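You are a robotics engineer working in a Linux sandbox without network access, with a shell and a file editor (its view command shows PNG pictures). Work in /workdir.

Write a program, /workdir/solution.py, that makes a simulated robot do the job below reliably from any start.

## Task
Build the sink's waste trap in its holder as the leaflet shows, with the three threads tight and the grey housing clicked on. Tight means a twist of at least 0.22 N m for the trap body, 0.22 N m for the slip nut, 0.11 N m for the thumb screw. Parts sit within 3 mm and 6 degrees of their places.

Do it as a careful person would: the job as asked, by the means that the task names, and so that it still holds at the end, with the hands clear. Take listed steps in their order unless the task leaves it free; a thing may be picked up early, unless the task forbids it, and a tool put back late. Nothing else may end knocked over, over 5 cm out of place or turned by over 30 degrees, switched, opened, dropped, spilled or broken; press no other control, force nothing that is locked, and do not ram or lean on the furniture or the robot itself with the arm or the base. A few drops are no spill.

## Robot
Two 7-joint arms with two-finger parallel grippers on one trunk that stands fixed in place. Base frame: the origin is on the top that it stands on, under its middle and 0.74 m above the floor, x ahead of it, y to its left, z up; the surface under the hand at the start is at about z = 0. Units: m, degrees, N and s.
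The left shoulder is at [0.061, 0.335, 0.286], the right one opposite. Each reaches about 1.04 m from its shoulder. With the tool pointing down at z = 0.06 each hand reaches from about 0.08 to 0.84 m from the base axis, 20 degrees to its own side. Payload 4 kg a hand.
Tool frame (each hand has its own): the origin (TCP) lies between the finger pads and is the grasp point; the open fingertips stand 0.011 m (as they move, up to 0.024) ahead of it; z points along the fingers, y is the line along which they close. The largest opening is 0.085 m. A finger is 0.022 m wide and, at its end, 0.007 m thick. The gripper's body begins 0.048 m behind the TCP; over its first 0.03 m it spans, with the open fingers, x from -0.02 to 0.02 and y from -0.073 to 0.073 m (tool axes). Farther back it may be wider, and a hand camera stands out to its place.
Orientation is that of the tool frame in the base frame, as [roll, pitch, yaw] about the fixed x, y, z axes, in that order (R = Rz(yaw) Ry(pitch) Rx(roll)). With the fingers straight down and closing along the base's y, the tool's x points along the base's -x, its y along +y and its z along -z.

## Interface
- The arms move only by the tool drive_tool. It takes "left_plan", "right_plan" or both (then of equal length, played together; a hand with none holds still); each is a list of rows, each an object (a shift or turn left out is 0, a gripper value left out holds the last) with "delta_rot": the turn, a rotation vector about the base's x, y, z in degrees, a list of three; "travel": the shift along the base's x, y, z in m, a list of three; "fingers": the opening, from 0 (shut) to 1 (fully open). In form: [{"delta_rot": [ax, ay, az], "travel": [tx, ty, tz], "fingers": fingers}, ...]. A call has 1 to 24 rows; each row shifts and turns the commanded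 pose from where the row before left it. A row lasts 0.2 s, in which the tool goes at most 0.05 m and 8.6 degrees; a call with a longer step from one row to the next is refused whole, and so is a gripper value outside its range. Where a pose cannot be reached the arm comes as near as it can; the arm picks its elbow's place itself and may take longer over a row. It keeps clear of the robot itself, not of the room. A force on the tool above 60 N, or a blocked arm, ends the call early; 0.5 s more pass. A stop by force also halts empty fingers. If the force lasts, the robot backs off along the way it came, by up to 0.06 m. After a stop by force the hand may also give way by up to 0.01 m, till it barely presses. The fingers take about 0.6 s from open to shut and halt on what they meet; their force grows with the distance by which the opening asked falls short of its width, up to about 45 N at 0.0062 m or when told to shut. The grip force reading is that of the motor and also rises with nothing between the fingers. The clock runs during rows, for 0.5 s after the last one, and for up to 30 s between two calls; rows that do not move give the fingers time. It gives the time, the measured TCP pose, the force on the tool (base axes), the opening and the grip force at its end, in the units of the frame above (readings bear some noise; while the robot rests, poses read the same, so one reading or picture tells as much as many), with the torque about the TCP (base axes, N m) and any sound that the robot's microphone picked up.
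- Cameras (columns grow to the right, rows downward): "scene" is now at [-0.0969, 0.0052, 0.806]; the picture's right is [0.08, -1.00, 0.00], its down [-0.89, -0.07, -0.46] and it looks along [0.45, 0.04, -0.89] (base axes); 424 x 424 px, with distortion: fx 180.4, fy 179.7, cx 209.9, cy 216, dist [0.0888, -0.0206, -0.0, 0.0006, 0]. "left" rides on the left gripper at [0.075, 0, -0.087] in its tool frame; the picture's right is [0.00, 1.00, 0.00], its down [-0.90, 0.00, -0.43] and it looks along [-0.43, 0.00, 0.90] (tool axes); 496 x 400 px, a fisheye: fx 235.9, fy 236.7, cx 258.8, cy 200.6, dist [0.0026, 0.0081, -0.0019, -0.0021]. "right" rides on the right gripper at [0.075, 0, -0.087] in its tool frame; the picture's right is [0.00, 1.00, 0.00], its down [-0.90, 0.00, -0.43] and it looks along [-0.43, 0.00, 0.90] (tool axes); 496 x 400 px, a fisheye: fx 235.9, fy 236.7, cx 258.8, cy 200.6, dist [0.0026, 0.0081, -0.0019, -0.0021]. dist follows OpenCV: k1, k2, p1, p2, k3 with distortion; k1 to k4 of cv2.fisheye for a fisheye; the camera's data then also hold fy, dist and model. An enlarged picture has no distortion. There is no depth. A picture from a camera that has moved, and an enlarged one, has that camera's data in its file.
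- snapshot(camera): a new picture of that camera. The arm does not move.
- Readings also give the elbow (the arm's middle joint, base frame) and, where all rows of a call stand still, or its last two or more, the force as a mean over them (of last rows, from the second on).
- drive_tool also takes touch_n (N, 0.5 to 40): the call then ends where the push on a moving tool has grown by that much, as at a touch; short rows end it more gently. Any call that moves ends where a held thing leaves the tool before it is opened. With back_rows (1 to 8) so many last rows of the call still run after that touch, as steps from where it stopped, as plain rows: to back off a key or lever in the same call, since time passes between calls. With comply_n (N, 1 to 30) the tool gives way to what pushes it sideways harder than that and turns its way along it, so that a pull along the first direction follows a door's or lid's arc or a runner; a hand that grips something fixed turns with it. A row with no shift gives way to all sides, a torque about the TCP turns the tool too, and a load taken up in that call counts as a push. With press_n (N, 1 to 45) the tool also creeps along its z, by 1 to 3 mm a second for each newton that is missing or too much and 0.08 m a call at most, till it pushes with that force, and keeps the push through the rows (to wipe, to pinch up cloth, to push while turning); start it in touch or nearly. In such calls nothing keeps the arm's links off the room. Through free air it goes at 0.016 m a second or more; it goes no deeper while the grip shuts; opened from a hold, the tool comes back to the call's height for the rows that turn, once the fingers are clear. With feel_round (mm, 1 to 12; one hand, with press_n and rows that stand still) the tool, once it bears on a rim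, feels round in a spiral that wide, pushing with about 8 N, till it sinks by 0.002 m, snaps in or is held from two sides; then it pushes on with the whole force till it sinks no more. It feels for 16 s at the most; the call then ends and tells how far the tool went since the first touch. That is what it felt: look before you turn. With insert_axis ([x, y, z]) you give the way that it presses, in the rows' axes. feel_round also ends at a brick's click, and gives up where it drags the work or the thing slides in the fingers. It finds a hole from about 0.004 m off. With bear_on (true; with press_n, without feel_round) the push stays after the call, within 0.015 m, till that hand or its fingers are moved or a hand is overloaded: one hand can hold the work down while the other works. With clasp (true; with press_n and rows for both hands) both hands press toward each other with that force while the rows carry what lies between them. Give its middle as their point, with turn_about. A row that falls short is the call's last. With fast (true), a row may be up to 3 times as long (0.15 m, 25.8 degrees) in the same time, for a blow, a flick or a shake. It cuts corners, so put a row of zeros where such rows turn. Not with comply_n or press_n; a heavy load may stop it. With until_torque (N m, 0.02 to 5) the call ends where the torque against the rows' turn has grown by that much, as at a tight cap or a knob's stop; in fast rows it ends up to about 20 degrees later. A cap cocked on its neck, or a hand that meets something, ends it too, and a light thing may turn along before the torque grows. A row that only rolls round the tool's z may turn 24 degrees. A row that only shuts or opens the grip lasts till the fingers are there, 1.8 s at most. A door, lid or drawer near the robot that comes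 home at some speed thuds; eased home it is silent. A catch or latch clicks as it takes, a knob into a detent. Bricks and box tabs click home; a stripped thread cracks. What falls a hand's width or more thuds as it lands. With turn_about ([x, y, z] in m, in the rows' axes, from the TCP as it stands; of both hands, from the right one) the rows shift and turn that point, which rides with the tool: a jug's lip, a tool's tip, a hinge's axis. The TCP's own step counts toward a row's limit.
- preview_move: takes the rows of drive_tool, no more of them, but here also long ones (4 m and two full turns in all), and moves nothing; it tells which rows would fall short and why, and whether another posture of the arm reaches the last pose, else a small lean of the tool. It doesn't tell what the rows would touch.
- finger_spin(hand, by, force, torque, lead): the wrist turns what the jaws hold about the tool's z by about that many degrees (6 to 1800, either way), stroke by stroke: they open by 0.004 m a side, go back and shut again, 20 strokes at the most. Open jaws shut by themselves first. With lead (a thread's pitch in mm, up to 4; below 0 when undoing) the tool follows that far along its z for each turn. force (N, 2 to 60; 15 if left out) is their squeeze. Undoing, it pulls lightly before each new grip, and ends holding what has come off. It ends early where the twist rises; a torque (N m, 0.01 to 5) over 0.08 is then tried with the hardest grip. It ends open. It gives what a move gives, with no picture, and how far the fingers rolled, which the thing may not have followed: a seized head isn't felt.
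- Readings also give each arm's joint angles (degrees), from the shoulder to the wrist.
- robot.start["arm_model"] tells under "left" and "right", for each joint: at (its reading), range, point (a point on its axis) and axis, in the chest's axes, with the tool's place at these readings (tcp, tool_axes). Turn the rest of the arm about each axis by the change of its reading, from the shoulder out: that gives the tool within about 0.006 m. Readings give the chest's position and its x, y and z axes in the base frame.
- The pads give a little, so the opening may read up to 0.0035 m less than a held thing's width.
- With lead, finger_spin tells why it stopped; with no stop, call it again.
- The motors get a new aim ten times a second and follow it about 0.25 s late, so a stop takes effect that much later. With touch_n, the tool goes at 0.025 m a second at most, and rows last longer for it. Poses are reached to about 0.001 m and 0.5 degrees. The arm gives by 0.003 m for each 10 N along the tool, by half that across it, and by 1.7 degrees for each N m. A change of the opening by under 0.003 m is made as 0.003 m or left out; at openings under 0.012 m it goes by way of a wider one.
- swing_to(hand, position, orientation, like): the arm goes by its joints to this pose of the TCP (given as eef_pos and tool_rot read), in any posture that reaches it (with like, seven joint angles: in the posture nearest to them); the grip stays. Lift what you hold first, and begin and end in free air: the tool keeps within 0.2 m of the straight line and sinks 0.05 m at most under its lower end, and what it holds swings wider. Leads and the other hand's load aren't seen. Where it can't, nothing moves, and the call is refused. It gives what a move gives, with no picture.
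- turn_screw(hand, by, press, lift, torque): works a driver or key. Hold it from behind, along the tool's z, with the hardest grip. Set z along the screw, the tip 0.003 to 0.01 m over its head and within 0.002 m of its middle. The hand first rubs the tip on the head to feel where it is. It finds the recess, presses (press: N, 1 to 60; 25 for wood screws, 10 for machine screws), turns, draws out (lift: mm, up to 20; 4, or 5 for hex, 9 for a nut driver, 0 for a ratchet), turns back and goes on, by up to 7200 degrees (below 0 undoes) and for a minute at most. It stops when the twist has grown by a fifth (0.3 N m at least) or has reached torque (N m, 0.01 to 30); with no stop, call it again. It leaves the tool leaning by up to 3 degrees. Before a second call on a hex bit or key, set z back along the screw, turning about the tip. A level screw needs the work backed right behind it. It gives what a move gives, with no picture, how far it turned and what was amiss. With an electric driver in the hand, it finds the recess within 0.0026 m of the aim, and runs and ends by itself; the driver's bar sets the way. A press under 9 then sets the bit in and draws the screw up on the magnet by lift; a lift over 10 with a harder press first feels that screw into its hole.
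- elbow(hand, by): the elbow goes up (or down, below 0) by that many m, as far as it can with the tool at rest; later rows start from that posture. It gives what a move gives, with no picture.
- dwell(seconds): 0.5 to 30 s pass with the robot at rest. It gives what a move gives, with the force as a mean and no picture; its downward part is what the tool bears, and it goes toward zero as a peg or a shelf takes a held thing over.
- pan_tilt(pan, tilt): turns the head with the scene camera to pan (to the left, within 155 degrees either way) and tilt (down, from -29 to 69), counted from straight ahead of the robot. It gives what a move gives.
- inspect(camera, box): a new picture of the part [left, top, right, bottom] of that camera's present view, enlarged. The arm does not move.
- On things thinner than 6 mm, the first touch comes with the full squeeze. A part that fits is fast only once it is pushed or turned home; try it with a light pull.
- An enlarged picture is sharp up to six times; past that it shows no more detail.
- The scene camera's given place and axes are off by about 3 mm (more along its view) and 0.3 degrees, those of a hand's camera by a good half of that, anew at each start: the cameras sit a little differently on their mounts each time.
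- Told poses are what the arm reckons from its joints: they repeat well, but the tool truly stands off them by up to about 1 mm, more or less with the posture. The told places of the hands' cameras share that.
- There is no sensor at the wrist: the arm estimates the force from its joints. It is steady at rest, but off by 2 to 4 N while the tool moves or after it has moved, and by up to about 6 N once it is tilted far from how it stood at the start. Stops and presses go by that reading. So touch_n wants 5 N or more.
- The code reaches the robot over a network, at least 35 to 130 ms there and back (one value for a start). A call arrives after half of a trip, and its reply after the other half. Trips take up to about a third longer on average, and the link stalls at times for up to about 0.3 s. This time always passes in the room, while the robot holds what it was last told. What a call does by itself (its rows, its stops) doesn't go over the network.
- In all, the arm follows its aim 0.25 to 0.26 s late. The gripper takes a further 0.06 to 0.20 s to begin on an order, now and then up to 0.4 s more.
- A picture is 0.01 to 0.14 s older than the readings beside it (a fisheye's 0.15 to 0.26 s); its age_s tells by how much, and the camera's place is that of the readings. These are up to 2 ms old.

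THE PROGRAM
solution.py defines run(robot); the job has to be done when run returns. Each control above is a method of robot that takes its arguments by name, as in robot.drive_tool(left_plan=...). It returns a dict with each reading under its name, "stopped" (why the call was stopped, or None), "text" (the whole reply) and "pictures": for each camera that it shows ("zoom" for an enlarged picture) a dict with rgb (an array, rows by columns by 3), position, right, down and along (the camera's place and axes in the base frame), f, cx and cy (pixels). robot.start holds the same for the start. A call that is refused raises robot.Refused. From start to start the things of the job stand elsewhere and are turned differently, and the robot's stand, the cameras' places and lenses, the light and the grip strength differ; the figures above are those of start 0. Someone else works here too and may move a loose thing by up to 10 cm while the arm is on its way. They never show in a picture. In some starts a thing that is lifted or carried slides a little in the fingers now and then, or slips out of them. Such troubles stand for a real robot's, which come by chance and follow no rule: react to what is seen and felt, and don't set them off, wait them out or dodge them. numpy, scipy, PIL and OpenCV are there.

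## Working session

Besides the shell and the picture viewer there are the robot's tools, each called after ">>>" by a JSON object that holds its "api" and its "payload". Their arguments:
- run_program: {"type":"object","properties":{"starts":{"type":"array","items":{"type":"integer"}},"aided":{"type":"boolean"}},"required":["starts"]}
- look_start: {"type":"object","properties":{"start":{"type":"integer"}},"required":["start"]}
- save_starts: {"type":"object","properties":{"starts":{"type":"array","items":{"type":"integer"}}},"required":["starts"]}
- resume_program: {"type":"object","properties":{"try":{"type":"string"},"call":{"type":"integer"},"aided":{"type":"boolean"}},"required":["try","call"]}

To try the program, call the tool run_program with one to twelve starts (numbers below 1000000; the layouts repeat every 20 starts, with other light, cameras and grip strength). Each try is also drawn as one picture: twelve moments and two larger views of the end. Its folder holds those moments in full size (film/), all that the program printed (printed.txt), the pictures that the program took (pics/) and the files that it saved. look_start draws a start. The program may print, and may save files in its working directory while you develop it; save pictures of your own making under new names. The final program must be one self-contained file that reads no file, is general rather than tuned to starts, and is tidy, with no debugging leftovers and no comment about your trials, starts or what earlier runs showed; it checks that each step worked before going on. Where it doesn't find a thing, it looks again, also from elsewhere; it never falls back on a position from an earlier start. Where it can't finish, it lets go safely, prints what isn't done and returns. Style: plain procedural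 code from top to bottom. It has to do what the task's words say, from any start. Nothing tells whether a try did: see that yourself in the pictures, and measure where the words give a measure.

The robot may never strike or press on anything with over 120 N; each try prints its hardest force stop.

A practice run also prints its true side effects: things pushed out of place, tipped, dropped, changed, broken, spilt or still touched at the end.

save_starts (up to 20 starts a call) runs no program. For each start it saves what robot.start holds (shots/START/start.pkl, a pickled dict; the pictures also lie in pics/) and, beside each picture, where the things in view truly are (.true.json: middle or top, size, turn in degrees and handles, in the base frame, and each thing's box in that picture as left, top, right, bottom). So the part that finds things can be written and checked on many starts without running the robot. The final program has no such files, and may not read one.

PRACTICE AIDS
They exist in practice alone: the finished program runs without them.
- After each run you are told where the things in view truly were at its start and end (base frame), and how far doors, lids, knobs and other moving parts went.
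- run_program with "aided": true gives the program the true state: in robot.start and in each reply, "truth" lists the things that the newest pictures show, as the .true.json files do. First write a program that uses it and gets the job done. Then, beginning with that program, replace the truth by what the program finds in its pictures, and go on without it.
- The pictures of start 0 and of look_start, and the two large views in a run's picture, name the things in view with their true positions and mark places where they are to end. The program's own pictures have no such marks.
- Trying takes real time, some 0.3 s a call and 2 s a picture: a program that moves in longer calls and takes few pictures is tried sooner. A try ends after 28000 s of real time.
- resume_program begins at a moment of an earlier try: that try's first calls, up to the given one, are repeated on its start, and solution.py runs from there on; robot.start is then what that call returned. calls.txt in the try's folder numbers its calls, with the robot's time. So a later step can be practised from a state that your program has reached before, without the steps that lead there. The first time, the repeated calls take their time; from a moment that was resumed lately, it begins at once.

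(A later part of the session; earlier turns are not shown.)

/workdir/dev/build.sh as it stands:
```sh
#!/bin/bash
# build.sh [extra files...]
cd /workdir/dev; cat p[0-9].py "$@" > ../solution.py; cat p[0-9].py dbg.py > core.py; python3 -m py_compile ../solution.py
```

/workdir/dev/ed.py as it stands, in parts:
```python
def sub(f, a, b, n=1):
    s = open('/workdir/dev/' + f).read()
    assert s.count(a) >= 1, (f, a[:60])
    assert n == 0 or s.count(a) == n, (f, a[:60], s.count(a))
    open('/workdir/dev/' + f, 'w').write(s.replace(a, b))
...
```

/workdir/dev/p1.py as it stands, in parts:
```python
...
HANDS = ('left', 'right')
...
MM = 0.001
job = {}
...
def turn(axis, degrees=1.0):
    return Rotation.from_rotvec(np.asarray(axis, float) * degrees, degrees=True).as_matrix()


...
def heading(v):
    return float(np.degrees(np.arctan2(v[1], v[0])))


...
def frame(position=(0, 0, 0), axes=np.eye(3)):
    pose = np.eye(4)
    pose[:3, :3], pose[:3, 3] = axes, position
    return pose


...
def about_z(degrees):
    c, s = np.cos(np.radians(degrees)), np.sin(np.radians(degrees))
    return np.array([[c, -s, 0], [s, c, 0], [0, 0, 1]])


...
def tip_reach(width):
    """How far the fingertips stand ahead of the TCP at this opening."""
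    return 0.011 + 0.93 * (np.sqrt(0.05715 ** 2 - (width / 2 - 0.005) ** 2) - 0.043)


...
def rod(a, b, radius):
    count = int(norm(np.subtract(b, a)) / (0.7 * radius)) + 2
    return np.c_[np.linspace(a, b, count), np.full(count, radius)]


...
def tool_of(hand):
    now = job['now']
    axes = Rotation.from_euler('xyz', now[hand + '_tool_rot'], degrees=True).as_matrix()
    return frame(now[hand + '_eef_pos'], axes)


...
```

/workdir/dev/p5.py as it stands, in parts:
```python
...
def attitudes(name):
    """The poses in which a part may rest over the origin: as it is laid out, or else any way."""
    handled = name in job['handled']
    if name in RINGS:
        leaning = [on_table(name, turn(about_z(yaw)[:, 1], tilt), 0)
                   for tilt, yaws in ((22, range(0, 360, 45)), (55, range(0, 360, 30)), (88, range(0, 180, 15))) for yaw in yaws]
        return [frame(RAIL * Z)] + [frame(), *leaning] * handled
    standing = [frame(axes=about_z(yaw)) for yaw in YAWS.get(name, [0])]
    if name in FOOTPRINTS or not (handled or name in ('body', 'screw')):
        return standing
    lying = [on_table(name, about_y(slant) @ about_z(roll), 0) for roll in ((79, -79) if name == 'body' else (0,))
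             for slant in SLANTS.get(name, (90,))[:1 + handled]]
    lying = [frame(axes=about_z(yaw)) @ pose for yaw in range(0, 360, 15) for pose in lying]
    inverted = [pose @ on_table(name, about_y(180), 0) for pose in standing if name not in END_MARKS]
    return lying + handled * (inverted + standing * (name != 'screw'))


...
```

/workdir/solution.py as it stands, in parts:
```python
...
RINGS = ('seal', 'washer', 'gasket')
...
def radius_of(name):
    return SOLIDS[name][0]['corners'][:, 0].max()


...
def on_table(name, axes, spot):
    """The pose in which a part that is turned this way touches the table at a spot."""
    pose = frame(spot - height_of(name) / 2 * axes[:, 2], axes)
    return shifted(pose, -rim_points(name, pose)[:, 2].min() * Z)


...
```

```bash
cd /workdir/dev; cat p7.py; cat log.py sb.sh lg.sh
```

```text
# ---------------------------------------------------------------- building

# Heights of each part's lower end above the table, in mm: where it first meets the trap, where it
# may be let go, the highest at which it counts as put in, and its seat; then the part that guides it.
STEPS = {'cup': (23, 18, 14, 12, 'holder'), 'seal': (74, 74.5, 68, 57.3, 'cup'),
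         'tube': (74, 41, 39.5, 37, 'cup'), 'body': (74, 69.5, 69.5, 61, 'cup'),
         'pipe': (143, 101, 99.5, 97, 'body'), 'washer': (193, 193.5, 185, 143, 'pipe'),
         'nut': (193, 150, 149.5, 129, 'pipe'), 'housing': (193, 179, 178.5, 175, 'pipe'),
         'gasket': (221, 221.5, 220.5, 217.4, 'housing'), 'strainer': (222, 219, 215, 213, 'housing'),
         'screw': (216, 209, 208, 200, 'strainer')}
# Pitch in mm, and the twist to tighten to in N m: about twice the least that counts as tight.
THREADS = {'body': (2, 0.45), 'nut': (2, 0.42), 'screw': (1, 0.2)}
# The height of the dip tube's lower end when it hangs in the cup the wrong way up.
LUGS_UPSIDE_DOWN = 0.055
ATTEMPTS = 8


def step_of(name):
    *heights, guide = STEPS[name]
    return dict(zip(('meets', 'release', 'put', 'seat'), np.array(heights) * MM), guide=guide)


def on_axis(height, axes=np.eye(3)):
    return frame(job['poses']['holder'][:3, 3] + height * Z, axes)


def near_axis(place, within):
    return 'holder' in job['poses'] and norm((place - job['poses']['holder'][:3, 3])[:2]) < within


def in_trap(name):
    return name in STEPS and name in job['poses'] and near_axis(job['poses'][name][:3, 3], 0.012)


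def put_in(name):
    pose = job['poses'].get(name)
    return in_trap(name) and high_side(name, pose) < step_of(name)['put'] and (name in RINGS or pose[2, 2] > 0.99)


def poses_in_trap(name):
    """The poses that a part may have on the trap; a ring may also hang by one side."""
    step = step_of(name)
    centre = job['poses'][step['guide']][:3, 3] * [1, 1, 0]
    heights = np.arange(step['seat'] - 2 * MM, step['meets'] + 6 * MM, 3 * MM)
    if name == 'body':
        return [frame(centre + z * Z, about_z(yaw)) for z in heights[::2] for yaw in range(0, 360, 15)]
    poses = [frame(centre + z * Z) for z in heights]
    for tilt, sag, drift in ((16, 7.5, 0.05), (26, 6.5, 0.08), (19, 4.5, 0.16), (30, 6, 0.24)) if name in RINGS else ():
        for out, along, _ in (about_z(yaw).T for yaw in range(0, 360, 30)):
            poses.append(frame(centre + (step['meets'] - sag * MM) * Z + drift * radius_of(name) * out, turn(along, tilt)))
    return poses


def trap_as_seen(views, guide):
    """The parts that are built in, moved to where these views show one of them."""
    pose, built = job['poses'][guide], [(n, job['poses'][n]) for n in job['built']]
    quality, seen = refine(views, guide, pose, slides(X, Y), [(n, p) for n, p in built if n != guide], 1.5)
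    shift = (seen - pose)[:3, 3] * (quality > 0.35 and near_axis(seen[:3, 3], 4 * MM))
    return [(n, shifted(p, shift)) for n, p in built]


def look_in_trap(hand, name):
    """Measures a part on the trap, at whatever height it sits; if it is not there, its place is forgotten."""
    def possible(pose):
        offset, tilt = pose[:3, 3] - seat[:3, 3], norm(pose[:2, 2])
        centred = norm(offset[:2]) < 3.5 * MM + 0.5 * radius_of(name) * tilt
        return centred and offset[2] > -3 * MM and not (tilt > 0.03 and buried(name, pose, others))

    step, starts = step_of(name), poses_in_trap(name)
    white_on_white = job['poses'].pop(name, None) is not None and name in ('body', 'nut')
    seat = frame([*job['poses'][step['guide']][:2, 3], step['seat']])
    job['last_seen'][name] = seat[:3, 3]
    shown = [(name, start) for start in starts[::3] + starts[-1:]]
    views, others = [close_up(hand, *shown, margin=5 * MM)], [(n, job['poses'][n]) for n in job['built']]
    if name in RINGS:
        # From one side alone, a ring that hangs aslant looks much like one that lies deeper.
        views += close_up_from_aside(hand, *shown, margin=5 * MM)
        others = trap_as_seen(views, step['guide'])
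    starts = [start for start in starts if has_colour(views[0], name, start, others)] or [seat]
    shifts = np.vstack([lattice(X, Y, 2.3 * MM, 0.75 * MM) + z * MM * Z for z in (-1, 0, 1)])
    level = [start for start in starts if start[2, 2] > 0.999] or [seat]
    freedoms = slides(X, Y, Z) + tilts(Z) * (name == 'body')
    fits = [best_fit(views, name, level, shifts, lambda *_: freedoms, others, possible)]
    if name in RINGS:
        fits.append(best_fit(views, name, starts, shifts, all_freedoms, others, possible))
    quality, pose = max(fits, key=first)
    if not good_fit(name, quality + 0.22 * white_on_white):
        raise Setback(f'the {name} is not to be seen on the trap')
    job['poses'][name] = pose
    return pose


def stand_over_trap(name, yaws=range(0, 360, 45)):
    """Takes an empty hand to where it can see this part on the trap."""
    top = step_of(name)['meets'] + height_of(name)
    tools = [on_axis(top + lift, downward(yaw)) for lift in (0.06, 0.1) for yaw in yaws]
    hand = visit(sorted(HANDS, key=lambda h: norm((tool_of(h) - tools[0])[:3, 3])), tools)
    if not hand:
        raise Setback('no hand can get over the trap')
    return hand


def line_up(grip):
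    """Brings a held part to just above the trap, by a picture that shows both."""
    hand, name = grip['hand'], grip['name']
    meets, put = step_of(name)['meets'], step_of(name)['put']
    guide = step_of(name)['guide']
    top = max(job['poses'][n][2, 3] + height_of(n) for n in ['holder', *job['built']])
    if name == 'body':
        yaws = heading(job['poses']['holder'][:3, 0]) - 71.5 + np.array([0, *np.outer(range(30, 180, 30), (1, -1)).ravel()])
    else:
        yaws = heading((tool_of(hand) @ grip['held'])[:3, 0]) + wrap(np.arange(0, 360, 30))
    low = meets if name in RINGS else put
    rise = top + 0.025 - low
    room, target, joints = put_down_option(grip, [on_axis(low, about_z(yaw)) for yaw in yaws],
                                           obstacles('holder', *job['built']), rise, 0.012)
    if room < 1.5 * MM:
        raise Setback('there is no room for the hand at the trap')
    travel(hand, joints, shifted(target, rise * Z) @ inverse(grip['held']))
    pose = fit_held(close_up(hand, (name, tool_of(hand) @ grip['held']), margin=0.014), grip)
    place = job['poses'][guide][:2, 3]
    for gap in (0.012, 0.012, 0.012):
        tool = stood_upright(pose, [*place, meets + gap]) @ inverse(grip['held'])
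        if creep(hand, shifted(tool, (tool_of(hand)[2, 3] - tool[2, 3]) * Z)) or creep(hand, tool):
            raise Setback(f'the {name} touched something on its way in')
        drive(hand, [{}] * 3)
        view = close_up(hand, (name, tool_of(hand) @ grip['held']), (guide, job['poses'][guide]), margin=3 * MM)
        before = grip['held']
        pose = fit_held(view, grip)
        others = [(name, pose), *[(n, job['poses'][n]) for n in job['built'] if n != guide]]
        quality, seen = refine([view], guide, job['poses'][guide], slides(X, Y), others, 1.5)
        if quality > 0.35 and near_axis(seen[:3, 3], 4 * MM):
            place = seen[:2, 3]
        if norm((before - grip['held'])[:3] * [0.03, 0.03, 0.03, 1]) < 2 * MM:
            break
    settle(hand, stood_upright(pose, [*place, meets + 4 * MM]) @ inverse(grip['held']), step=0.004)


def height_held(grip):
    return (tool_of(grip['hand']) @ grip['held'])[2, 3]


def lower(grip, height):
    """Lowers a held part straight down until it touches or is at this height."""
    hand = grip['hand']
    creep(hand, shifted(tool_of(hand), (height - height_held(grip)) * Z), touch=6, step=2 * MM)
    return height_held(grip)


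def find_hexagon(grip):
    """Turns the cup on the holder's rim under a light push until its foot drops in."""
    hand = grip['hand']
    way = -np.sign(joints_of(hand)[6]) * -SIDE[hand] or 1
    for _ in range(10):
        if height_held(grip) < step_of('cup')['meets'] - 2.2 * MM:
            return
        foot = (tool_of(hand) @ grip['held'])[:3, 3] - tool_of(hand)[:3, 3]
        drive(hand, [{'delta_rot': [0, 0, 1.4 * way]}] * 5, press_n=7, insert_axis=[0, 0, -1], turn_about=foot.tolist())


def set_in(grip):
    """Puts a held part on the trap, as far as it goes by itself, and lets go of it."""
    hand, name, step = grip['hand'], grip['name'], step_of(grip['name'])
    line_up(grip)
    if name in RINGS:
        tips = placed(tool_of(hand), gripper_balls(grip['width']))
        fall = min((tips[:, 2] - tips[:, 3]).min() - step['release'], height_held(grip) - step['meets'] + 2 * MM)
        creep(hand, shifted(tool_of(hand), -fall * Z), touch=6, step=MM)
    elif lower(grip, step['seat'] - 2 * MM) > step['release']:
        if name == 'tube' and abs(height_held(grip) - LUGS_UPSIDE_DOWN) < 3 * MM:
            grip['held'] = grip['held'] @ frame(height_of(name) * Z, about_y(180))
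            raise Setback('the tube is upside down')
        if name == 'cup':
            find_hexagon(grip)
        else:
            feel_for_hole(hand)
        if lower(grip, step['seat'] - 2 * MM) > step['release']:
            raise Setback(f'the {name} does not go in')
    let_go(hand, 0.05)
    look_in_trap(hand, name)


def caught_on_rim(name):
    return name in RINGS and in_trap(name) and not put_in(name) and near_axis(job['poses'][name][:3, 3], 4 * MM)


def press_down(name):
    """Pushes the side by which a ring has caught down past the rim, with the shut fingers."""
    def fingers_at(radius, height):
        return frame(centre + (bore + radius) * out + (step['meets'] + height + tip_reach(0)) * Z, tool_of(hand)[:3, :3])

    step, bore = step_of(name), SOLIDS[name][0]['corners'][:, 0].min()
    centre = job['poses'][step['guide']][:3, 3] * [1, 1, 0]
    out = unit(job['poses'][name][:3, 2] * [-1, -1, 0])
    hand = stand_over_trap(name, heading(out) + np.array([90, -90, 70, -70, 110, -110]))
    set_fingers(hand, 0)
    settle(hand, fingers_at(2 * MM, 0.012), 0.7 * MM, 0.012)
    if not creep(hand, fingers_at(2 * MM, 0.5 * MM), touch=8, step=2 * MM):
        creep(hand, fingers_at(8 * MM, 0.5 * MM), touch=6, step=2 * MM)
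        creep(hand, fingers_at(8 * MM, -5 * MM), touch=6, step=2 * MM)
    move(hand, shifted(tool_of(hand), 0.06 * Z), 0.012)
    set_fingers(hand, 0.07)
    look_in_trap(hand, name)


def free_caught_ring(name):
    for _ in range(2):
        if caught_on_rim(name):
            press_down(name)


def grip_in_trap(name, hands=HANDS):
    """Brings open fingers around a part on the trap, from straight above; gives the grip."""
    posts = obstacles(name, 'holder', *job['built'])
    grips = grip_options(name, job['poses'][name], (0,), posts, hands)
    if not grips:
        raise Setback(f'no hand can get at the {name} on the trap')
    near = [grip for grip in grips if norm(tool_of(grip['hand'])[:3, 3] - job['poses'][name][:3, 3]) < 0.25]
    grip = max(near or grips, key=lambda g: min(g['room'], 0.012) - 3e-5 * abs(g['joints'][6]))
    reach_in(grip['hand'], approach(grip))
    return grip


def hold_housing():
    """One hand takes the housing from the side, so that it does not turn with the screw."""
    options = []
    balls, posts = gripper_balls(0.068), obstacles(*ORDER[ORDER.index('pipe'):])
    for hand in HANDS:
        for yaw in range(0, 360, 10):
            tool = pinch(job['poses']['housing'][:3, 3] + 5 * MM * Z, 0.04, downward(yaw, 89))
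            outside = shifted(tool, -0.08 * tool[:3, 2])
            room, joints = posture(hand, [outside, tool], balls, posts)
            options.append((room - 0.005 * abs(tool[0, 2]), hand, joints, outside, tool))
    room, hand, joints, outside, tool = max(options, key=first)
    if room < 0:
        raise Setback('no hand can hold the housing')
    prepare_fingers(hand, 0.068)
    travel(hand, joints, outside)
    job['steadying'] = hand
    pose = job['poses']['housing']
    view = close_up(hand, ('housing', pose))
    quality, seen = refine([view], 'housing', pose, slides(X, Y), neighbours('housing', pose), 1.5)
    tool = shifted(tool, (seen - pose)[:3, 3] * (quality > 0.35))
    if creep(hand, tool, touch=10) > 3 * MM:
        raise Setback('something is in the way beside the housing')
    settle(hand, tool)
    set_fingers(hand, 0.03)
    if abs(width_of(hand) - 0.039) > 4 * MM:
        raise Setback('the fingers did not get hold of the housing')


def release_housing():
    hand = job['steadying']
    set_fingers(hand, 0.068)
    tool = tool_of(hand)
    inside = 0.08 + (tool[:3, 3] - job['poses']['housing'][:3, 3]) @ tool[:3, 2]
    move(hand, shifted(tool, -max(inside, 0) * tool[:3, 2]), 0.012)
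    job['steadying'] = None


def tighten(name):
    """Spins a threaded part down until the twist says that it is tight, and checks its height."""
    pitch, torque = THREADS[name]
    if name == 'screw':
        hold_housing()
    grip = grip_in_trap(name, [hand for hand in HANDS if hand != job['steadying']])
    hand, centre, tight = grip['hand'], tool_of(grip['hand'])[:2, 3], 0
    set_fingers(hand, grip['width'] - 5 * MM)
    if abs(width_of(hand) - grip['width']) > 3.5 * MM:
        del job['poses'][name]
        raise Setback(f'the fingers did not get hold of the {name}')
    lowest = tool_of(hand)[2, 3] - job['poses'][name][2, 3] + step_of(name)['seat']
    for _ in range(9):
        reply = act('finger_spin', hand=hand, by=720, force=20, torque=torque, lead=pitch)
        tool = tool_of(hand)
        if reply['stopped'] and 'torque asked' not in reply['stopped']:
            raise Setback(f"the {name} could not be turned: {reply['stopped']}")
        tight = tight + 1 if reply['stopped'] else 0
        if tight == 2:
            break
        settle(hand, frame([*centre, max(tool[2, 3], lowest)], aligning(tool[:3, 2], -Z) @ tool[:3, :3]))
    set_fingers(hand, opening_for(grip['width']))
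    move(hand, backed(tool_of(hand), 0.06), 0.012, rest=3)
    height = look_in_trap(hand, name)[2, 3]
    if job['steadying']:
        park(hand)
        release_housing()
    if tight < 2 or height > step_of(name)['seat'] + 2.5 * MM:
        raise Setback(f'the {name} is not tight yet')


def click_housing():
    """Pushes the housing down on the pipe with the shut fingers on its hub, until it is heard to click."""
    hand, heard = stand_over_trap('housing'), None
    hub = apply(look_in_trap(hand, 'housing'), SOLIDS['housing'][1]['corners'][:, 1].max() * Z)
    tool = frame(hub + tip_reach(0) * Z, tool_of(hand)[:3, :3])
    set_fingers(hand, 0)
    settle(hand, shifted(tool, 0.025 * Z), MM)
    if creep(hand, shifted(tool, -3 * MM * Z), touch=6, step=2 * MM) > 7 * MM:
        raise Setback('something is in the way over the housing')
    for push in (15, 22, 30, 38):
        heard = heard or drive(hand, [{}] * 6, press_n=push, insert_axis=[0, 0, -1]).get('heard')
    move(hand, shifted(tool, 0.07 * Z), 0.012)
    set_fingers(hand, 0.07)
    height = look_in_trap(hand, 'housing')[2, 3]
    job['pushes'] += 1
    if height > step_of('housing')['seat'] + 2 * MM or not (heard or job['pushes'] > 1):
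        raise Setback('the housing has not clicked on')


def clear_site(names):
    """Moves the loose parts that the growing trap would shut in."""
    for name in names:
        if name in job['poses'] and not job['load'] and name not in job['cleared'] and shut_in(name):
            regrip(name)
        job['cleared'].add(name)


def install(name):
    if name in ('cup', 'body'):
        clear_site(['body'] if name == 'cup' else ORDER[ORDER.index('pipe'):])
    if job['setbacks'] and name not in THREADS and in_trap(name):
        job['last_seen'][name] = job['poses'].pop(name)[:3, 3]
    locate(name)
    free_caught_ring(name)
    if not put_in(name):
        set_in(fetch(name))
        free_caught_ring(name)
    if not put_in(name):
        raise Setback(f'the {name} sits too high')
    if name in THREADS:
        tighten(name)
    elif name == 'housing':
        click_housing()
    if name in RINGS:
        job['poses'][name] = frame([*job['poses'][step_of(name)['guide']][:2, 3], step_of(name)['seat']])
    job['built'].append(name)


def persist(step, *arguments):
    """Does a step, and after each setback backs off and tries again."""
    for attempt in range(ATTEMPTS):
        job['setbacks'] = attempt
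        try:
            step(*arguments)
            return True
        except Setback as trouble:
            print(f'Setback: {trouble}.')
            withdraw()
    return False


def begin(robot):
    job.update(robot=robot, now=robot.start, mount={camera: np.eye(4) for camera in (*HANDS, 'scene')}, lens={},
               poses={}, clutter=np.zeros((0, 5)), bystanders=np.zeros((0, 5)), rail=np.zeros((0, 5)), load={}, steadying=None, built=[],
               handled=set(), unproven=set(), cleared=set(), doubts=[], last_seen={}, pushes=0,
               setbacks=0, chance=np.random.default_rng(0))
    for hand in HANDS:
        lens = job['lens'][hand] = view_of(robot.start['pictures'][hand], hand)
        lens['on_tool'] = inverse(tool_of(hand)) @ lens['told']
        tone = tones(lens['rgb']).reshape(-1, 3)
        lens['table'] = np.median(tone[(tone[:, 1] > 0.03) & (tone[:, 2] > 0.12)], 0)


def clear_the_view():
    """Draws both hands back from over the work and swings them aside."""
    rows = [{'travel': [-0.03, 0, 0.03]}] * 3
    act('drive_tool', left_plan=rows, right_plan=rows)
    for hand in HANDS:
        swing_along(hand, PARKED)


def leave_off():
    """Puts down what is still held and takes the hands aside."""
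    for hand in list(job['load']):
        put_down(hand)
    for hand in HANDS:
        park(hand)


def set_down_here():
    """Lowers what is still held until it bears on something, and lets go of it there."""
    for hand in list(job['load']):
        tool = tool_of(hand)
        creep(hand, shifted(tool, -tool[2, 3] * Z), touch=6)
        let_go(hand)


def run(robot):
    begin(robot)
    if persist(clear_the_view) and persist(get_bearings):
        for name in ORDER:
            if not persist(install, name):
                break
    if not persist(leave_off):
        persist(set_down_here)
    left = [name for name in ORDER if name not in job['built']]
    print('Not done: ' + ', '.join(left) + '.' if left else 'The trap is built, tight and clicked on.')


# ======== development logging
import pickle, time, os, traceback
np.set_printoptions(precision=4, suppress=True, linewidth=200)
TN = {'cup':'trap cup','seal':'cup seal','tube':'dip tube','pipe':'inlet pipe','washer':'pipe washer','gasket':'waste gasket','strainer':'waste strainer','body':'trap body','nut':'slip nut','housing':'waste housing','screw':'thumb screw','block':'screw block'}
L = {'n': 0, 'truth': {}, 'file': None, 'depth': 0, 'cpu': time.process_time(), 'k': 0}
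def log(*a):
    if L['file'] is None: L['file'] = open('log.txt', 'w')
    print(f"{L['n']:4d} {job['now'].get('t', 0):7.1f} " + '  ' * L['depth'] + ' '.join(str(x) for x in a), file=L['file'], flush=True)
def mm(v): return '[' + ' '.join(f'{x * 1000:.1f}' for x in v) + ']'
def ps(p): return f"{mm(p[:3, 3])} tilt {angle_between(p[:3, 2], Z):.1f} yaw {heading(p[:3, 0]):.0f}"
def tr(name, pose=None):
    t = L['truth'].get(TN.get(name))
    if not t or t[0] < L['n']: return ''
    t = t[1]
    d = '' if pose is None else ' err ' + mm(middle_of(name, pose) - t['centre'])
    return f"| TRUE {mm(t['centre'])} tilt {t['tilt']} yaw {t['yaw']} z {mm(t['foot_top_z'])}{d}"
_act = act
def act(name, **arguments):
    cpu = time.process_time() - L['cpu']
    try: r = _act(name, **arguments)
    except Setback as e:
        log('REFUSED', name, e); raise
    L['n'] += 1; L['cpu'] = time.process_time()
    for t in r.get('truth') or []: L['truth'][t['name']] = (L['n'], t)
    hand = arguments.get('hand') or ('left' if 'left_plan' in arguments else 'right' if 'right_plan' in arguments else None)
    opts = {k: (np.round(v, 3).tolist() if isinstance(v, list) else v) for k, v in arguments.items() if k not in ('left_plan', 'right_plan', 'hand', 'position', 'orientation', 'like')}
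    rows = arguments.get('left_plan') or arguments.get('right_plan')
    s = f". {name[:6]} {(hand or '-')[0]} " + (f"{len(rows)}r " if rows else '') + (f"f={rows[0]['fingers'] * 85:.1f} " if rows and 'fingers' in rows[0] else '') + (str(opts) if opts else '')
    if hand: s += f" -> {mm(r[hand + '_eef_pos'])} F{np.round(r[hand + '_wrist_force'], 1)} w{r[hand + '_gripper_width'] * 1000:.1f} j7 {r[hand + '_joint angles'][6]:.0f}"
    if r.get('stopped'): s += f" STOP {r['stopped']}"
    if r.get('heard'): s += f" HEARD {r['heard']}"
    extra = [l for l in r.get('text', '').split('\n') if l and not l.startswith(('t:', 'left', 'right', 'chest', 'head', 'stopped', 'heard'))]
    if name in ('finger_spin',) or 'feel_round' in arguments or 'until_torque' in arguments: s += f" M{r[hand + '_moment']} {extra}"
    if cpu > 1.5: s += f' cpu {cpu:.1f}'
    log(s)
    return r
def picture(tag, view, items):
    L['k'] += 1
    name = f"v{L['n']:04d}_{tag}"
    im = np.ascontiguousarray(view['rgb'][:, :, ::-1]).astype(np.uint8)
    meta = {k: x for k, x in view.items() if isinstance(k, str) and k not in ('rgb', 'tones', *SHADES)}
    meta.update(png=cv2.imencode('.png', im)[1], items=items, table=job['lens'][view['camera']]['table'], tool=tool_of(view['camera']), width=width_of(view['camera']), truth={k: t for k, (n, t) in L['truth'].items() if n == L['n']}, poses=dict(job['poses']), built=list(job['built']))
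    pickle.dump(meta, open(name + '.pkl', 'wb'))
    for n, pose, others in items:
        p, w = visible_edges(view, n, pose, others, 2.5 * MM)
        for u in project(view, apply(pose, p)): cv2.circle(im, tuple(int(round(x * 8)) for x in u), 7, (0, 255, 0), -1, cv2.LINE_AA, 3)
    cv2.putText(im, name, (4, 16), 0, 0.55, (0, 0, 255), 2)
    cv2.imwrite(name + '.jpg', im)
_best_fit = best_fit
def best_fit(views, name, starts, shifts, freedoms, others=(), possible=lambda p: True):
    q, pose = _best_fit(views, name, starts, shifts, freedoms, others, possible)
    if not L.get('held'):
        log(f'fit{len(views)} {name} q={q:.2f}', ps(pose), tr(name, pose))
        for k, view in enumerate(views): picture(name + ['', '_b'][k], view, [(name, pose, others)])
    return q, pose
_has_colour = has_colour
def has_colour(view, name, pose, others=()):
    if name not in RINGS: return True
    points = apply(pose, skin_points(view, name, pose))
    points = points[unhidden(points, view['pose'][:3, 3], others, view['boxes'])]
    L.setdefault('col', []).append(round(float(sample(likeness(view, COLOURS[name]), project(view, points)).mean()), 2) if len(points) > 3 else -1)
    return _has_colour(view, name, pose, others)
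_fit_held = fit_held
def fit_held(view, grip):
    before = tool_of(grip['hand']) @ grip['held']
    pose = before
    try:
        L['held'] = True; pose = _fit_held(view, grip)
        q = refine([view], grip['name'], pose, slides(Z), (), 0.5)[0]
        log(f"held {grip['name']} q={q:.2f}", ps(pose), 'moved', mm(pose[:3, 3] - before[:3, 3]), tr(grip['name'], pose))
        return pose
    finally:
        L['held'] = False; picture('held_' + grip['name'], view, [(grip['name'], pose, ())])
def traced(fn, show=lambda *a: '', result=lambda r: ''):
    def wrapper(*a, **k):
        log(f'> {fn.__name__}', show(*a))
        L['depth'] += 1; L['col'] = []
        try: r = fn(*a, **k)
        except Setback as e:
            log(f'!! {fn.__name__}: {e}', L['col'][:30] or ''); raise
        finally: L['depth'] -= 1
        if result(r): log(f'< {fn.__name__}', result(r), ('colour ' + str(L['col'][:30])) if L['col'] and fn.__name__.startswith('look') else '')
        return r
    return wrapper
def gs(g): return f"{g['name']} {g['hand']} lean {lean_of(g['held']):.0f} w {g['width'] * 1000:.1f} room {g['room'] * 1000:.1f}"
def strs(*a): return ' '.join(gs(x) if isinstance(x, dict) and 'held' in x else x if isinstance(x, str) else '' for x in a)
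for _n in 'study search survey look_where_left look_down get_bearings pick_up put_down regrip withdraw line_up find_hexagon set_in press_down grip_in_trap hold_housing release_housing tighten click_housing leave_off let_go stand_over_trap'.split():
    if _n in globals(): globals()[_n] = traced(globals()[_n], strs)
look_at = traced(look_at, strs, ps); look_in_trap = traced(look_in_trap, strs, ps)
calibrate = traced(calibrate, strs, lambda r: ps(r) + ' mounts ' + ' '.join(mm(job['mount'][h][:3, 3]) + str(Rotation.from_matrix(job['mount'][h][:3, :3]).as_rotvec(degrees=True).round(2)) for h in HANDS))
lower = traced(lower, strs, lambda r: f'{r * 1000:.1f}')
_travel = travel
def travel(hand, joints, pose=None):
    grip = job['load'].get(hand); salt, *drops = open('/workdir/dev/inject.txt').read().split()
    if grip and grip['name'] in drops and grip['name'] not in job.setdefault('dropped', set()):
        rng = np.random.default_rng([int(salt), ORDER.index(grip['name']), int(1e3 * job['poses']['holder'][0, 3]), int(1e3 * (1 + job['poses']['holder'][1, 3]))])
        share, early = rng.uniform(0.05, 0.95), rng.random() < 0.4
        if early or near_axis(forward(hand, joints)[2][:3, 3], 0.05):
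            job['dropped'].add(grip['name']); park(other(hand))
            way = [joints_of(hand), *find_way(hand, joints, tool_balls(hand), obstacles())]
            ends = np.cumsum([np.abs(b - a).max() + 1 for a, b in zip(way, way[1:])]); k = int(np.searchsorted(ends, share * ends[-1]))
            for stop in way[1:k + 1]: swing_along(hand, stop)
            swing_along(hand, way[k + 1] + (way[k] - way[k + 1]) * (ends[k] - share * ends[-1]) / (ends[k] - (ends[k - 1] if k else 0)))
            log('DROP', grip['name'], ps(tool_of(hand) @ grip['held']))
            v = rng.normal(0, 0.008, 3) * [1, 1, 0]
            drive(hand, [{'fingers': min(1, (grip['width'] + 0.014) / 0.085), 'travel': v.tolist()}] + [{'travel': v.tolist()}] + [{}] * 3); squeeze(grip)
            raise Setback('injected drop')
    return _travel(hand, joints, pose)
_identify = identify
def identify(view):
    before = set(job['poses']); _identify(view)
    for n in job['poses']:
        if n not in before: log('found', n, ps(job['poses'][n]))
    log('missing', missing())
_install = traced(install, strs)
def slim(v): return {k: x for k, x in v.items() if isinstance(k, str)} if isinstance(v, dict) else v
def install(name):
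    state = {k: v for k, v in job.items() if k not in ('robot', 'now', 'overview')}
    state['now'] = {k: v for k, v in job['now'].items() if k != 'pictures'}
    if L.get('ov') is not job['overview']:
        L['ov'] = job['overview']; L['ovf'] = os.path.abspath(f"overview_{L['n']}.pkl")
        pickle.dump({k: (x.astype(np.float16) if getattr(x, 'ndim', 0) > 1 and x.size > 1000 and x.dtype.kind == 'f' and k != 'table' else x) for k, x in slim(job['overview']).items() if k not in SHADES and k != 'table'} | {'corner': job['overview']['table'][0, 0]}, open(L['ovf'], 'wb'))
    pickle.dump((L['n'], name, state, os.path.basename(L['ovf'])), open(f"job_{L['n']:04d}_{name}.pkl", 'wb'))
    return _install(name)
def restore(path):
    n, name, state, ovf = pickle.load(open(path, 'rb'))
    job.update(setbacks=0, chance=np.random.default_rng(0), bystanders=state['clutter'], unproven=set()); job.update(state); L['n'] = n
    ov = pickle.load(open(os.path.join(os.path.dirname(path), ovf), 'rb'))
    ov = {k: (x.astype(np.float32) if getattr(x, 'dtype', None) == np.float16 else x) for k, x in ov.items()}
    h, w = ov['shown'].shape; c = ov.pop('corner')
    ov['table'] = np.dstack([*np.meshgrid(c[0] - CELL * np.arange(h), c[1] - CELL * np.arange(w), indexing='ij'), np.zeros((h, w))])
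    job['overview'] = dict(ov, boxes=())
    return name
_run = run
def run(robot):
    t0 = time.time()
    try:
        if robot.start['t'] > 0:
            job['robot'] = robot
            import glob
            folder = open('/workdir/dev/resume.txt').read().strip()
            files = [f for pattern in folder.split() for f in sorted(glob.glob(pattern + '/job_*.pkl'))]
            def off(f):
                now = pickle.load(open(f, 'rb'))[2]['now']
                return 0.01 * abs(now['t'] - robot.start['t']) + sum(norm(np.subtract(now[h + '_eef_pos'], robot.start[h + '_eef_pos'])) for h in HANDS)
            f = min(files, key=off)
            begun = restore(f); job['now'] = {**job['now'], **robot.start}; log('resumed', f)
            for name in ORDER[ORDER.index(begun):]:
                if not persist(install, name) or name in open('/workdir/dev/until.txt').read().split(): break
            persist(leave_off); print('built', job['built'])
        else: _run(robot)
    except Exception:
        log(traceback.format_exc()); print(traceback.format_exc()[-600:])
    log('end; real', round(time.time() - t0), 'cpu', round(time.process_time()))
#!/bin/bash
grep -E '^ *[0-9]+ +[0-9.]+ (> install|  !! install|end;)' $(ls -d /workdir/runs/$1 2>/dev/null || ls -d /workdir/runs/$1*)/log.txt | sed 's/  */ /g; s/ \[[0-9., -]*\]$//; s/> install /@/; s/!! install: /!!/' | cut -c1-70 | awk '{$2=""; printf "%s;", $0} END {print ""}' | sed 's/  */ /g; s/ @/@/g'
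#!/bin/bash
# lg.sh run from to [all]   -> log lines between call numbers
f=$(ls -d /workdir/runs/$1 2>/dev/null || ls -d /workdir/runs/$1*)/log.txt
awk -v a=$2 -v b=$3 '($1+0>=a && $1+0<=b) || $1 !~ /^[0-9]+$/' $f | if [ -z "$4" ]; then grep -v '^ *[0-9]* *[0-9.]* *\. \|^ *[0-9]* *[0-9.]* *fit [a-z]* .*XXX' ; else cat; fi | sed 's/  */ /g; s/colour \(\[[^]]\{0,40\}\).*/col \1/' | sed "s/ col \[.*//; s/ \[[0-9.]*, [0-9., -]*\]*$//; s/stopped in row \([0-9]*\) ([a-z ]*): /r\1 /" | cut -c1-${W:-190}
```

```bash
cd /workdir/dev; ./build.sh log.py; cat f1.py | head -50; export OMP_NUM_THREADS=1; (timeout 560 python3 f1.py 100 101 102 103 104 105 106 107 108 109 > /tmp/f1a.txt 2>&1 &); timeout 560 python3 f1.py 110 111 112 113 114 115 116 117 118 119 > /tmp/f1b.txt 2>&1; sleep 5; cat /tmp/f1a.txt /tmp/f1b.txt | cut -c1-220
```

```text
exec(open('/workdir/dev/lib.py').read())
INV = {v: k for k, v in TN.items()}
def cached(s):
    rgb, shown, pose, T, now = pickle.load(open(f'/tmp/top{s}.pkl', 'rb')); cell = 1.25 * MM; low, high = np.array([-0.15, -0.85]), np.array([0.85, 0.9]); eye = pose[:3, 3]
    xs, ys = np.arange(high[0], low[0], -cell), np.arange(high[1], low[1], -cell)
    v = {'pose': pose, 'f': np.full(2, eye[2] / cell), 'model': None, 'dist': None, 'middle': (high - eye[:2])[::-1] / cell, 'rgb': rgb.astype(np.float32), 'shown': shown, 'sharp': shown, 'cell': cell, 'boxes': (), 'table': np.dstack([*np.meshgrid(xs, ys, indexing='ij'), np.zeros((len(xs), len(ys)))])}
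    job['now'] = now; return read_table(v), T
if __name__ == '__main__':
  for s in map(int, sys.argv[1:]):
    t0 = time.time(); v, T = cached(s)
    job.update(poses={}, load={}, doubts=[], handled=set(), unproven=set(), rail=np.zeros((0,5)), last_seen={}, bystanders=np.zeros((0,5)))
    identify(v); out = []
    T = T if isinstance(T, dict) else {t['name']: t for t in T}
    for n in USUAL_MATCH:
        if n not in job['poses']: out.append(n + ' MISSING'); continue
        p = job['poses'][n]; sc = match(v, n, p, np.zeros((1, 3)), 1.0)[0] / USUAL_MATCH[n]
        t = T.get(TN.get(n))
        if n != 'holder' and (not t or norm((middle_of(n, p) - t['centre'])[:2]) > .015 + .01 * (n == 'body')): out.append(f'{n} WRONG {sc:.2f} {middle_of(n,p).round(2)}')
        elif sc < .7: out.append(f'{n} {sc:.2f}')
    C = clutter_in(v); h = job['poses']['holder'][:3, 3]
    print(s, f'{time.time()-t0:.0f}s', f"yaw {heading(job['poses']['holder'][:3,0]):.0f}", 'near', (np.hypot(*(C[:, :2] - h[:2]).T) < .09).sum(), '; '.join(out), flush=True)
100 22s yaw 0 near 0 
101 28s yaw 0 near 0 nut MISSING
102 28s yaw -0 near 0 tube 0.67; strainer 0.67
103 28s yaw 1 near 0 screw 0.66
104 30s yaw -0 near 0 
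105 34s yaw -0 near 0 pipe MISSING
106 44s yaw 0 near 0 holder 0.67
107 29s yaw 0 near 0 strainer MISSING
108 24s yaw 0 near 0 
110 27s yaw 0 near 0 
111 27s yaw 0 near 0 
112 29s yaw 0 near 0 cup MISSING
113 28s yaw 0 near 0 
114 24s yaw 0 near 0 cup 0.65
115 26s yaw 0 near 0 
116 23s yaw 0 near 0 screw 0.70
117 26s yaw 1 near 0 
118 35s yaw -0 near 0 block 0.63; housing 0.64
119 22s yaw 0 near 0 strainer 0.66
```

```bash
cd /workdir/dev; awk 'length > 120 {print FILENAME": "FNR": "length": "$0}' p?.py; python3 -m pyflakes ../solution.py 2>/dev/null | head; cat ed.py; cat p[0-9].py > /tmp/all.py; python3 - <<'E'
import re,ast
s=open('/tmp/all.py').read()
t=ast.parse(s)
names=[n.name for n in t.body if isinstance(n,(ast.FunctionDef,ast.ClassDef))]+[x.id for n in t.body if isinstance(n,ast.Assign) for tg in n.targets for x in ast.walk(tg) if isinstance(x,ast.Name)]
for n in names:
    if len(re.findall(r'\b'+n+r'\b',s))<2: print('unused',n)
E
```

```text
p1.py: 204: 121:     posts = posts[((posts[:, :2] + reach > low[:2]) & (posts[:, :2] - reach < high[:2])).all(1) & (posts[:, 4] > low[2])]
p5.py: 47: 123:         table = usual + (terms @ np.linalg.solve(normal, weighted @ (coarse - usual).reshape(-1, 3))).reshape(coarse.shape)
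p5.py: 66: 124:     return np.vstack([np.zeros((0, 4))] + [rod((x, y, bottom), (x, y, top), radius) for x, y, radius, bottom, top in posts])
p5.py: 114: 129:                    for tilt, yaws in ((22, range(0, 360, 45)), (55, range(0, 360, 30)), (88, range(0, 180, 15))) for yaw in yaws]
p7.py: 52: 123:             poses.append(frame(centre + (step['meets'] - sag * MM) * Z + drift * radius_of(name) * out, turn(along, tilt)))
p7.py: 112: 124:         yaws = heading(job['poses']['holder'][:3, 0]) - 71.5 + np.array([0, *np.outer(range(30, 180, 30), (1, -1)).ravel()])
p7.py: 192: 121:         return frame(centre + (bore + radius) * out + (step['meets'] + height + tip_reach(0)) * Z, tool_of(hand)[:3, :3])
p7.py: 357: 137:                poses={}, clutter=np.zeros((0, 5)), bystanders=np.zeros((0, 5)), rail=np.zeros((0, 5)), load={}, steadying=None, built=[],
def sub(f, a, b, n=1):
    s = open('/workdir/dev/' + f).read()
    assert s.count(a) >= 1, (f, a[:60])
    assert n == 0 or s.count(a) == n, (f, a[:60], s.count(a))
    open('/workdir/dev/' + f, 'w').write(s.replace(a, b))
def cut(f, start, end, new):
    s = open('/workdir/dev/' + f).read()
    assert s.count(start) == 1, (f, start, s.count(start))
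    i = s.index(start); k = s.index(end, i + len(start)) if end else len(s)
    open('/workdir/dev/' + f, 'w').write(s[:i] + new + s[k:])
unused run
```

```bash
cd /workdir/dev; cp p?.py bak/; python3 - <<'E'
from ed import *
sub('p1.py', """    posts = posts[((posts[:, :2] + reach > low[:2]) & (posts[:, :2] - reach < high[:2])).all(1) & (posts[:, 4] > low[2])]
""", """    near = ((posts[:, :2] + reach > low[:2]) & (posts[:, :2] - reach < high[:2])).all(1)
    posts = posts[near & (posts[:, 4] > low[2])]
""")
sub('p5.py', """        table = usual + (terms @ np.linalg.solve(normal, weighted @ (coarse - usual).reshape(-1, 3))).reshape(coarse.shape)
""", """        factors = np.linalg.solve(normal, weighted @ (coarse - usual).reshape(-1, 3))
        table = usual + (terms @ factors).reshape(coarse.shape)
""")
sub('p5.py', """    return np.vstack([np.zeros((0, 4))] + [rod((x, y, bottom), (x, y, top), radius) for x, y, radius, bottom, top in posts])
""", """    rods = [rod((x, y, bottom), (x, y, top), radius) for x, y, radius, bottom, top in posts]
    return np.vstack([np.zeros((0, 4)), *rods])
""")
sub('p5.py', """        leaning = [on_table(name, turn(about_z(yaw)[:, 1], tilt), 0)
                   for tilt, yaws in ((22, range(0, 360, 45)), (55, range(0, 360, 30)), (88, range(0, 180, 15))) for yaw in yaws]
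""", """        leans = (22, range(0, 360, 45)), (55, range(0, 360, 30)), (88, range(0, 180, 15))
        leaning = [on_table(name, turn(about_z(yaw)[:, 1], tilt), 0) for tilt, yaws in leans for yaw in yaws]
""")
sub('p7.py', """    for tilt, sag, drift in ((16, 7.5, 0.05), (26, 6.5, 0.08), (19, 4.5, 0.16), (30, 6, 0.24)) if name in RINGS else ():
        for out, along, _ in (about_z(yaw).T for yaw in range(0, 360, 30)):
            poses.append(frame(centre + (step['meets'] - sag * MM) * Z + drift * radius_of(name) * out, turn(along, tilt)))
""", """    for tilt, sag, drift in HANGING if name in RINGS else ():
        for out, along, _ in (about_z(yaw).T for yaw in range(0, 360, 30)):
            place = centre + (step['meets'] - sag * MM) * Z + drift * radius_of(name) * out
            poses.append(frame(place, turn(along, tilt)))
""")
sub('p7.py', """ATTEMPTS = 8
""", """# How a ring may hang on a rim by one side: its tilt, how far it sags in mm, and its offset in radii.
HANGING = (16, 7.5, 0.05), (26, 6.5, 0.08), (19, 4.5, 0.16), (30, 6, 0.24)
# The turn about the holder at which the body is set on, so that its outlet ends in line with the holder.
BODY_YAW = -71.5
ATTEMPTS = 8
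""")
sub('p7.py', """        yaws = heading(job['poses']['holder'][:3, 0]) - 71.5 + np.array([0, *np.outer(range(30, 180, 30), (1, -1)).ravel()])
""", """        yaws = heading(job['poses']['holder'][:3, 0]) + BODY_YAW + np.array(sorted(range(-150, 151, 30), key=abs))
""")
sub('p7.py', """        return frame(centre + (bore + radius) * out + (step['meets'] + height + tip_reach(0)) * Z, tool_of(hand)[:3, :3])
""", """        tips = centre + (bore + radius) * out + (step['meets'] + height) * Z
        return frame(tips + tip_reach(0) * Z, tool_of(hand)[:3, :3])
""")
sub('p7.py', """    job.update(robot=robot, now=robot.start, mount={camera: np.eye(4) for camera in (*HANDS, 'scene')}, lens={},
               poses={}, clutter=np.zeros((0, 5)), bystanders=np.zeros((0, 5)), rail=np.zeros((0, 5)), load={}, steadying=None, built=[],
               handled=set(), unproven=set(), cleared=set(), doubts=[], last_seen={}, pushes=0,
               setbacks=0, chance=np.random.default_rng(0))
""", """    no_posts = np.zeros((0, 5))
    job.update(robot=robot, now=robot.start, mount={camera: np.eye(4) for camera in (*HANDS, 'scene')}, lens={},
               poses={}, last_seen={}, unproven=set(), doubts=[], clutter=no_posts, bystanders=no_posts, rail=no_posts,
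               load={}, steadying=None, handled=set(), cleared=set(), built=[], pushes=0,
               setbacks=0, chance=np.random.default_rng(0))
""")
E
awk 'length > 120 {print FILENAME": "FNR": "length": "$0}' p?.py; ./build.sh; wc ../solution.py; ls /workdir /workdir/runs | head -30
```

```text
  2406  14375 111002 ../solution.py
/workdir:
__pycache__
dev
pics
runs
shots
solution.py
start0
tab.py

/workdir/runs:
002_start1
003_start0
004_start0
005_start0
006_start3
007_start20
008_start20
009_start0
010_start0
011_start0
012_start0
013_start0
014_start0
015_start0
016_start0
017_start0
018_start0
019_start0
```

>>> {"api": "run_program", "payload": {"starts": [23,26]}}

```text
start 23: the program ran to its end; ended at 1570 s after 587 calls; force stops 0; side effects: none; picture: runs/060_start23/film.png
truly, at the start (base frame, m): trap cup middle [0.237, -0.078, 0.031], turned 62.0 degrees; cup seal middle [0.225, 0.107, 0.011], turned -90.0 degrees; dip tube middle [0.222, -0.235, 0.03], turned -8.0 degrees; inlet pipe middle [0.119, 0.221, 0.048], turned -156.0 degrees; pipe washer middle [0.31, 0.107, 0.012], turned -90.0 degrees; waste gasket middle [0.395, 0.108, 0.011], turned -90.0 degrees; waste strainer middle [0.195, 0.321, 0.006], turned -61.0 degrees; trap body middle [0.349, -0.217, 0.025], turned -106.0 degrees; slip nut middle [0.597, 0.273, 0.012], turned -34.0 degrees; waste housing middle [0.404, 0.262, 0.023], turned -142.0 degrees; thumb screw middle [0.386, 0.023, 0.01], turned -122.0 degrees; trap leaflet middle [0.595, 0.004, 0.133], turned -90.0 degrees; soap grate middle [0.378, -0.355, 0.007], turned -86.0 degrees; screw block middle [0.288, 0.265, 0.011], turned -90.0 degrees; black pump head middle [0.265, -0.36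, 0.009], turned -90.0 degrees; short flask middle [0.438, -0.435, 0.04], turned -90.0 degrees
truly, at the end (base frame, m): trap cup middle [0.348, -0.05, 0.043], turned 30.0 degrees; cup seal middle [0.348, -0.05, 0.059], turned -89.0 degrees; dip tube middle [0.348, -0.05, 0.067], turned -10.0 degrees; inlet pipe middle [0.347, -0.05, 0.145], turned -155.0 degrees; pipe washer middle [0.348, -0.05, 0.146], turned -98.0 degrees; waste gasket middle [0.347, -0.05, 0.219], turned -84.0 degrees; waste strainer middle [0.347, -0.05, 0.218], turned -63.0 degrees; trap body middle [0.347, -0.067, 0.102], turned -92.0 degrees; slip nut middle [0.348, -0.05, 0.141], turned -52.0 degrees; waste housing middle [0.347, -0.05, 0.198], turned -141.0 degrees; thumb screw middle [0.347, -0.05, 0.22], turned -159.0 degrees; bamboo tray middle [0.308, 0.75, 0.018], turned -90.0 degrees; stone stand middle [0.323, -0.632, 0.011], turned -90.0 degrees; black collar middle [0.258, -0.435, 0.013], turned -90.0 degrees; tall flask middle [0.438, -0.835, 0.055], turned -90.0 degrees; bristle head middle [0.443, -0.735, 0.023], turned -90.0 degrees
Setback: the fingers did not get hold of the tube.
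The trap is built, tight and clicked on.

start 26: the program ran to its end; ended at 1635 s after 617 calls; force stops 0; side effects: none; picture: runs/060_start26/film.png
truly, at the start (base frame, m): trap cup middle [0.384, -0.265, 0.031], turned 75.0 degrees; cup seal middle [0.246, 0.157, 0.011], turned -106.0 degrees; dip tube middle [0.453, 0.024, 0.03], turned -72.0 degrees; inlet pipe middle [0.168, 0.057, 0.048], turned 155.0 degrees; pipe washer middle [0.328, 0.134, 0.012], turned -106.0 degrees; waste gasket middle [0.41, 0.111, 0.011], turned -106.0 degrees; waste strainer middle [0.083, 0.122, 0.006], turned 8.0 degrees; trap body middle [0.285, -0.033, 0.028], turned 35.0 degrees; slip nut middle [0.184, -0.156, 0.012], turned 72.0 degrees; waste housing middle [0.397, 0.275, 0.023], turned 12.0 degrees; thumb screw middle [0.264, 0.331, 0.01], turned -156.0 degrees; screw block middle [0.288, 0.265, 0.011], turned -90.0 degrees; trap leaflet middle [0.613, 0.054, 0.133], turned -89.0 degrees; seal rest middle [0.328, 0.134, 0.005], turned -106.0 degrees; soap grate middle [0.378, -0.355, 0.007], turned -86.0 degrees; short flask middle [0.438, -0.435, 0.04], turned -90.0 degrees
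truly, at the end (base frame, m): trap cup middle [0.347, -0.05, 0.043], turned 90.0 degrees; cup seal middle [0.347, -0.05, 0.059], turned -96.0 degrees; dip tube middle [0.347, -0.051, 0.067], turned -68.0 degrees; inlet pipe middle [0.347, -0.051, 0.145], turned 156.0 degrees; pipe washer middle [0.347, -0.05, 0.146], turned -115.0 degrees; waste gasket middle [0.347, -0.051, 0.219], turned -104.0 degrees; waste strainer middle [0.347, -0.05, 0.218], turned 13.0 degrees; trap body middle [0.348, -0.067, 0.102], turned -88.0 degrees; slip nut middle [0.347, -0.05, 0.141], turned 73.0 degrees; waste housing middle [0.347, -0.051, 0.198], turned 13.0 degrees; thumb screw middle [0.347, -0.051, 0.22], turned -142.0 degrees; bamboo tray middle [0.308, 0.75, 0.018], turned -90.0 degrees; stone stand middle [0.323, -0.632, 0.011], turned -90.0 degrees; black collar middle [0.258, -0.435, 0.013], turned -90.0 degrees; tall flask middle [0.438, -0.835, 0.055], turned -90.0 degrees; bristle head middle [0.443, -0.735, 0.023], turned -90.0 degrees
Setback: the body is not where it was seen.
Setback: the arm was stopped: stopped (right hand): the held thing left the tool; the commanded pose is now the measured one.
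The trap is built, tight and clicked on.
```

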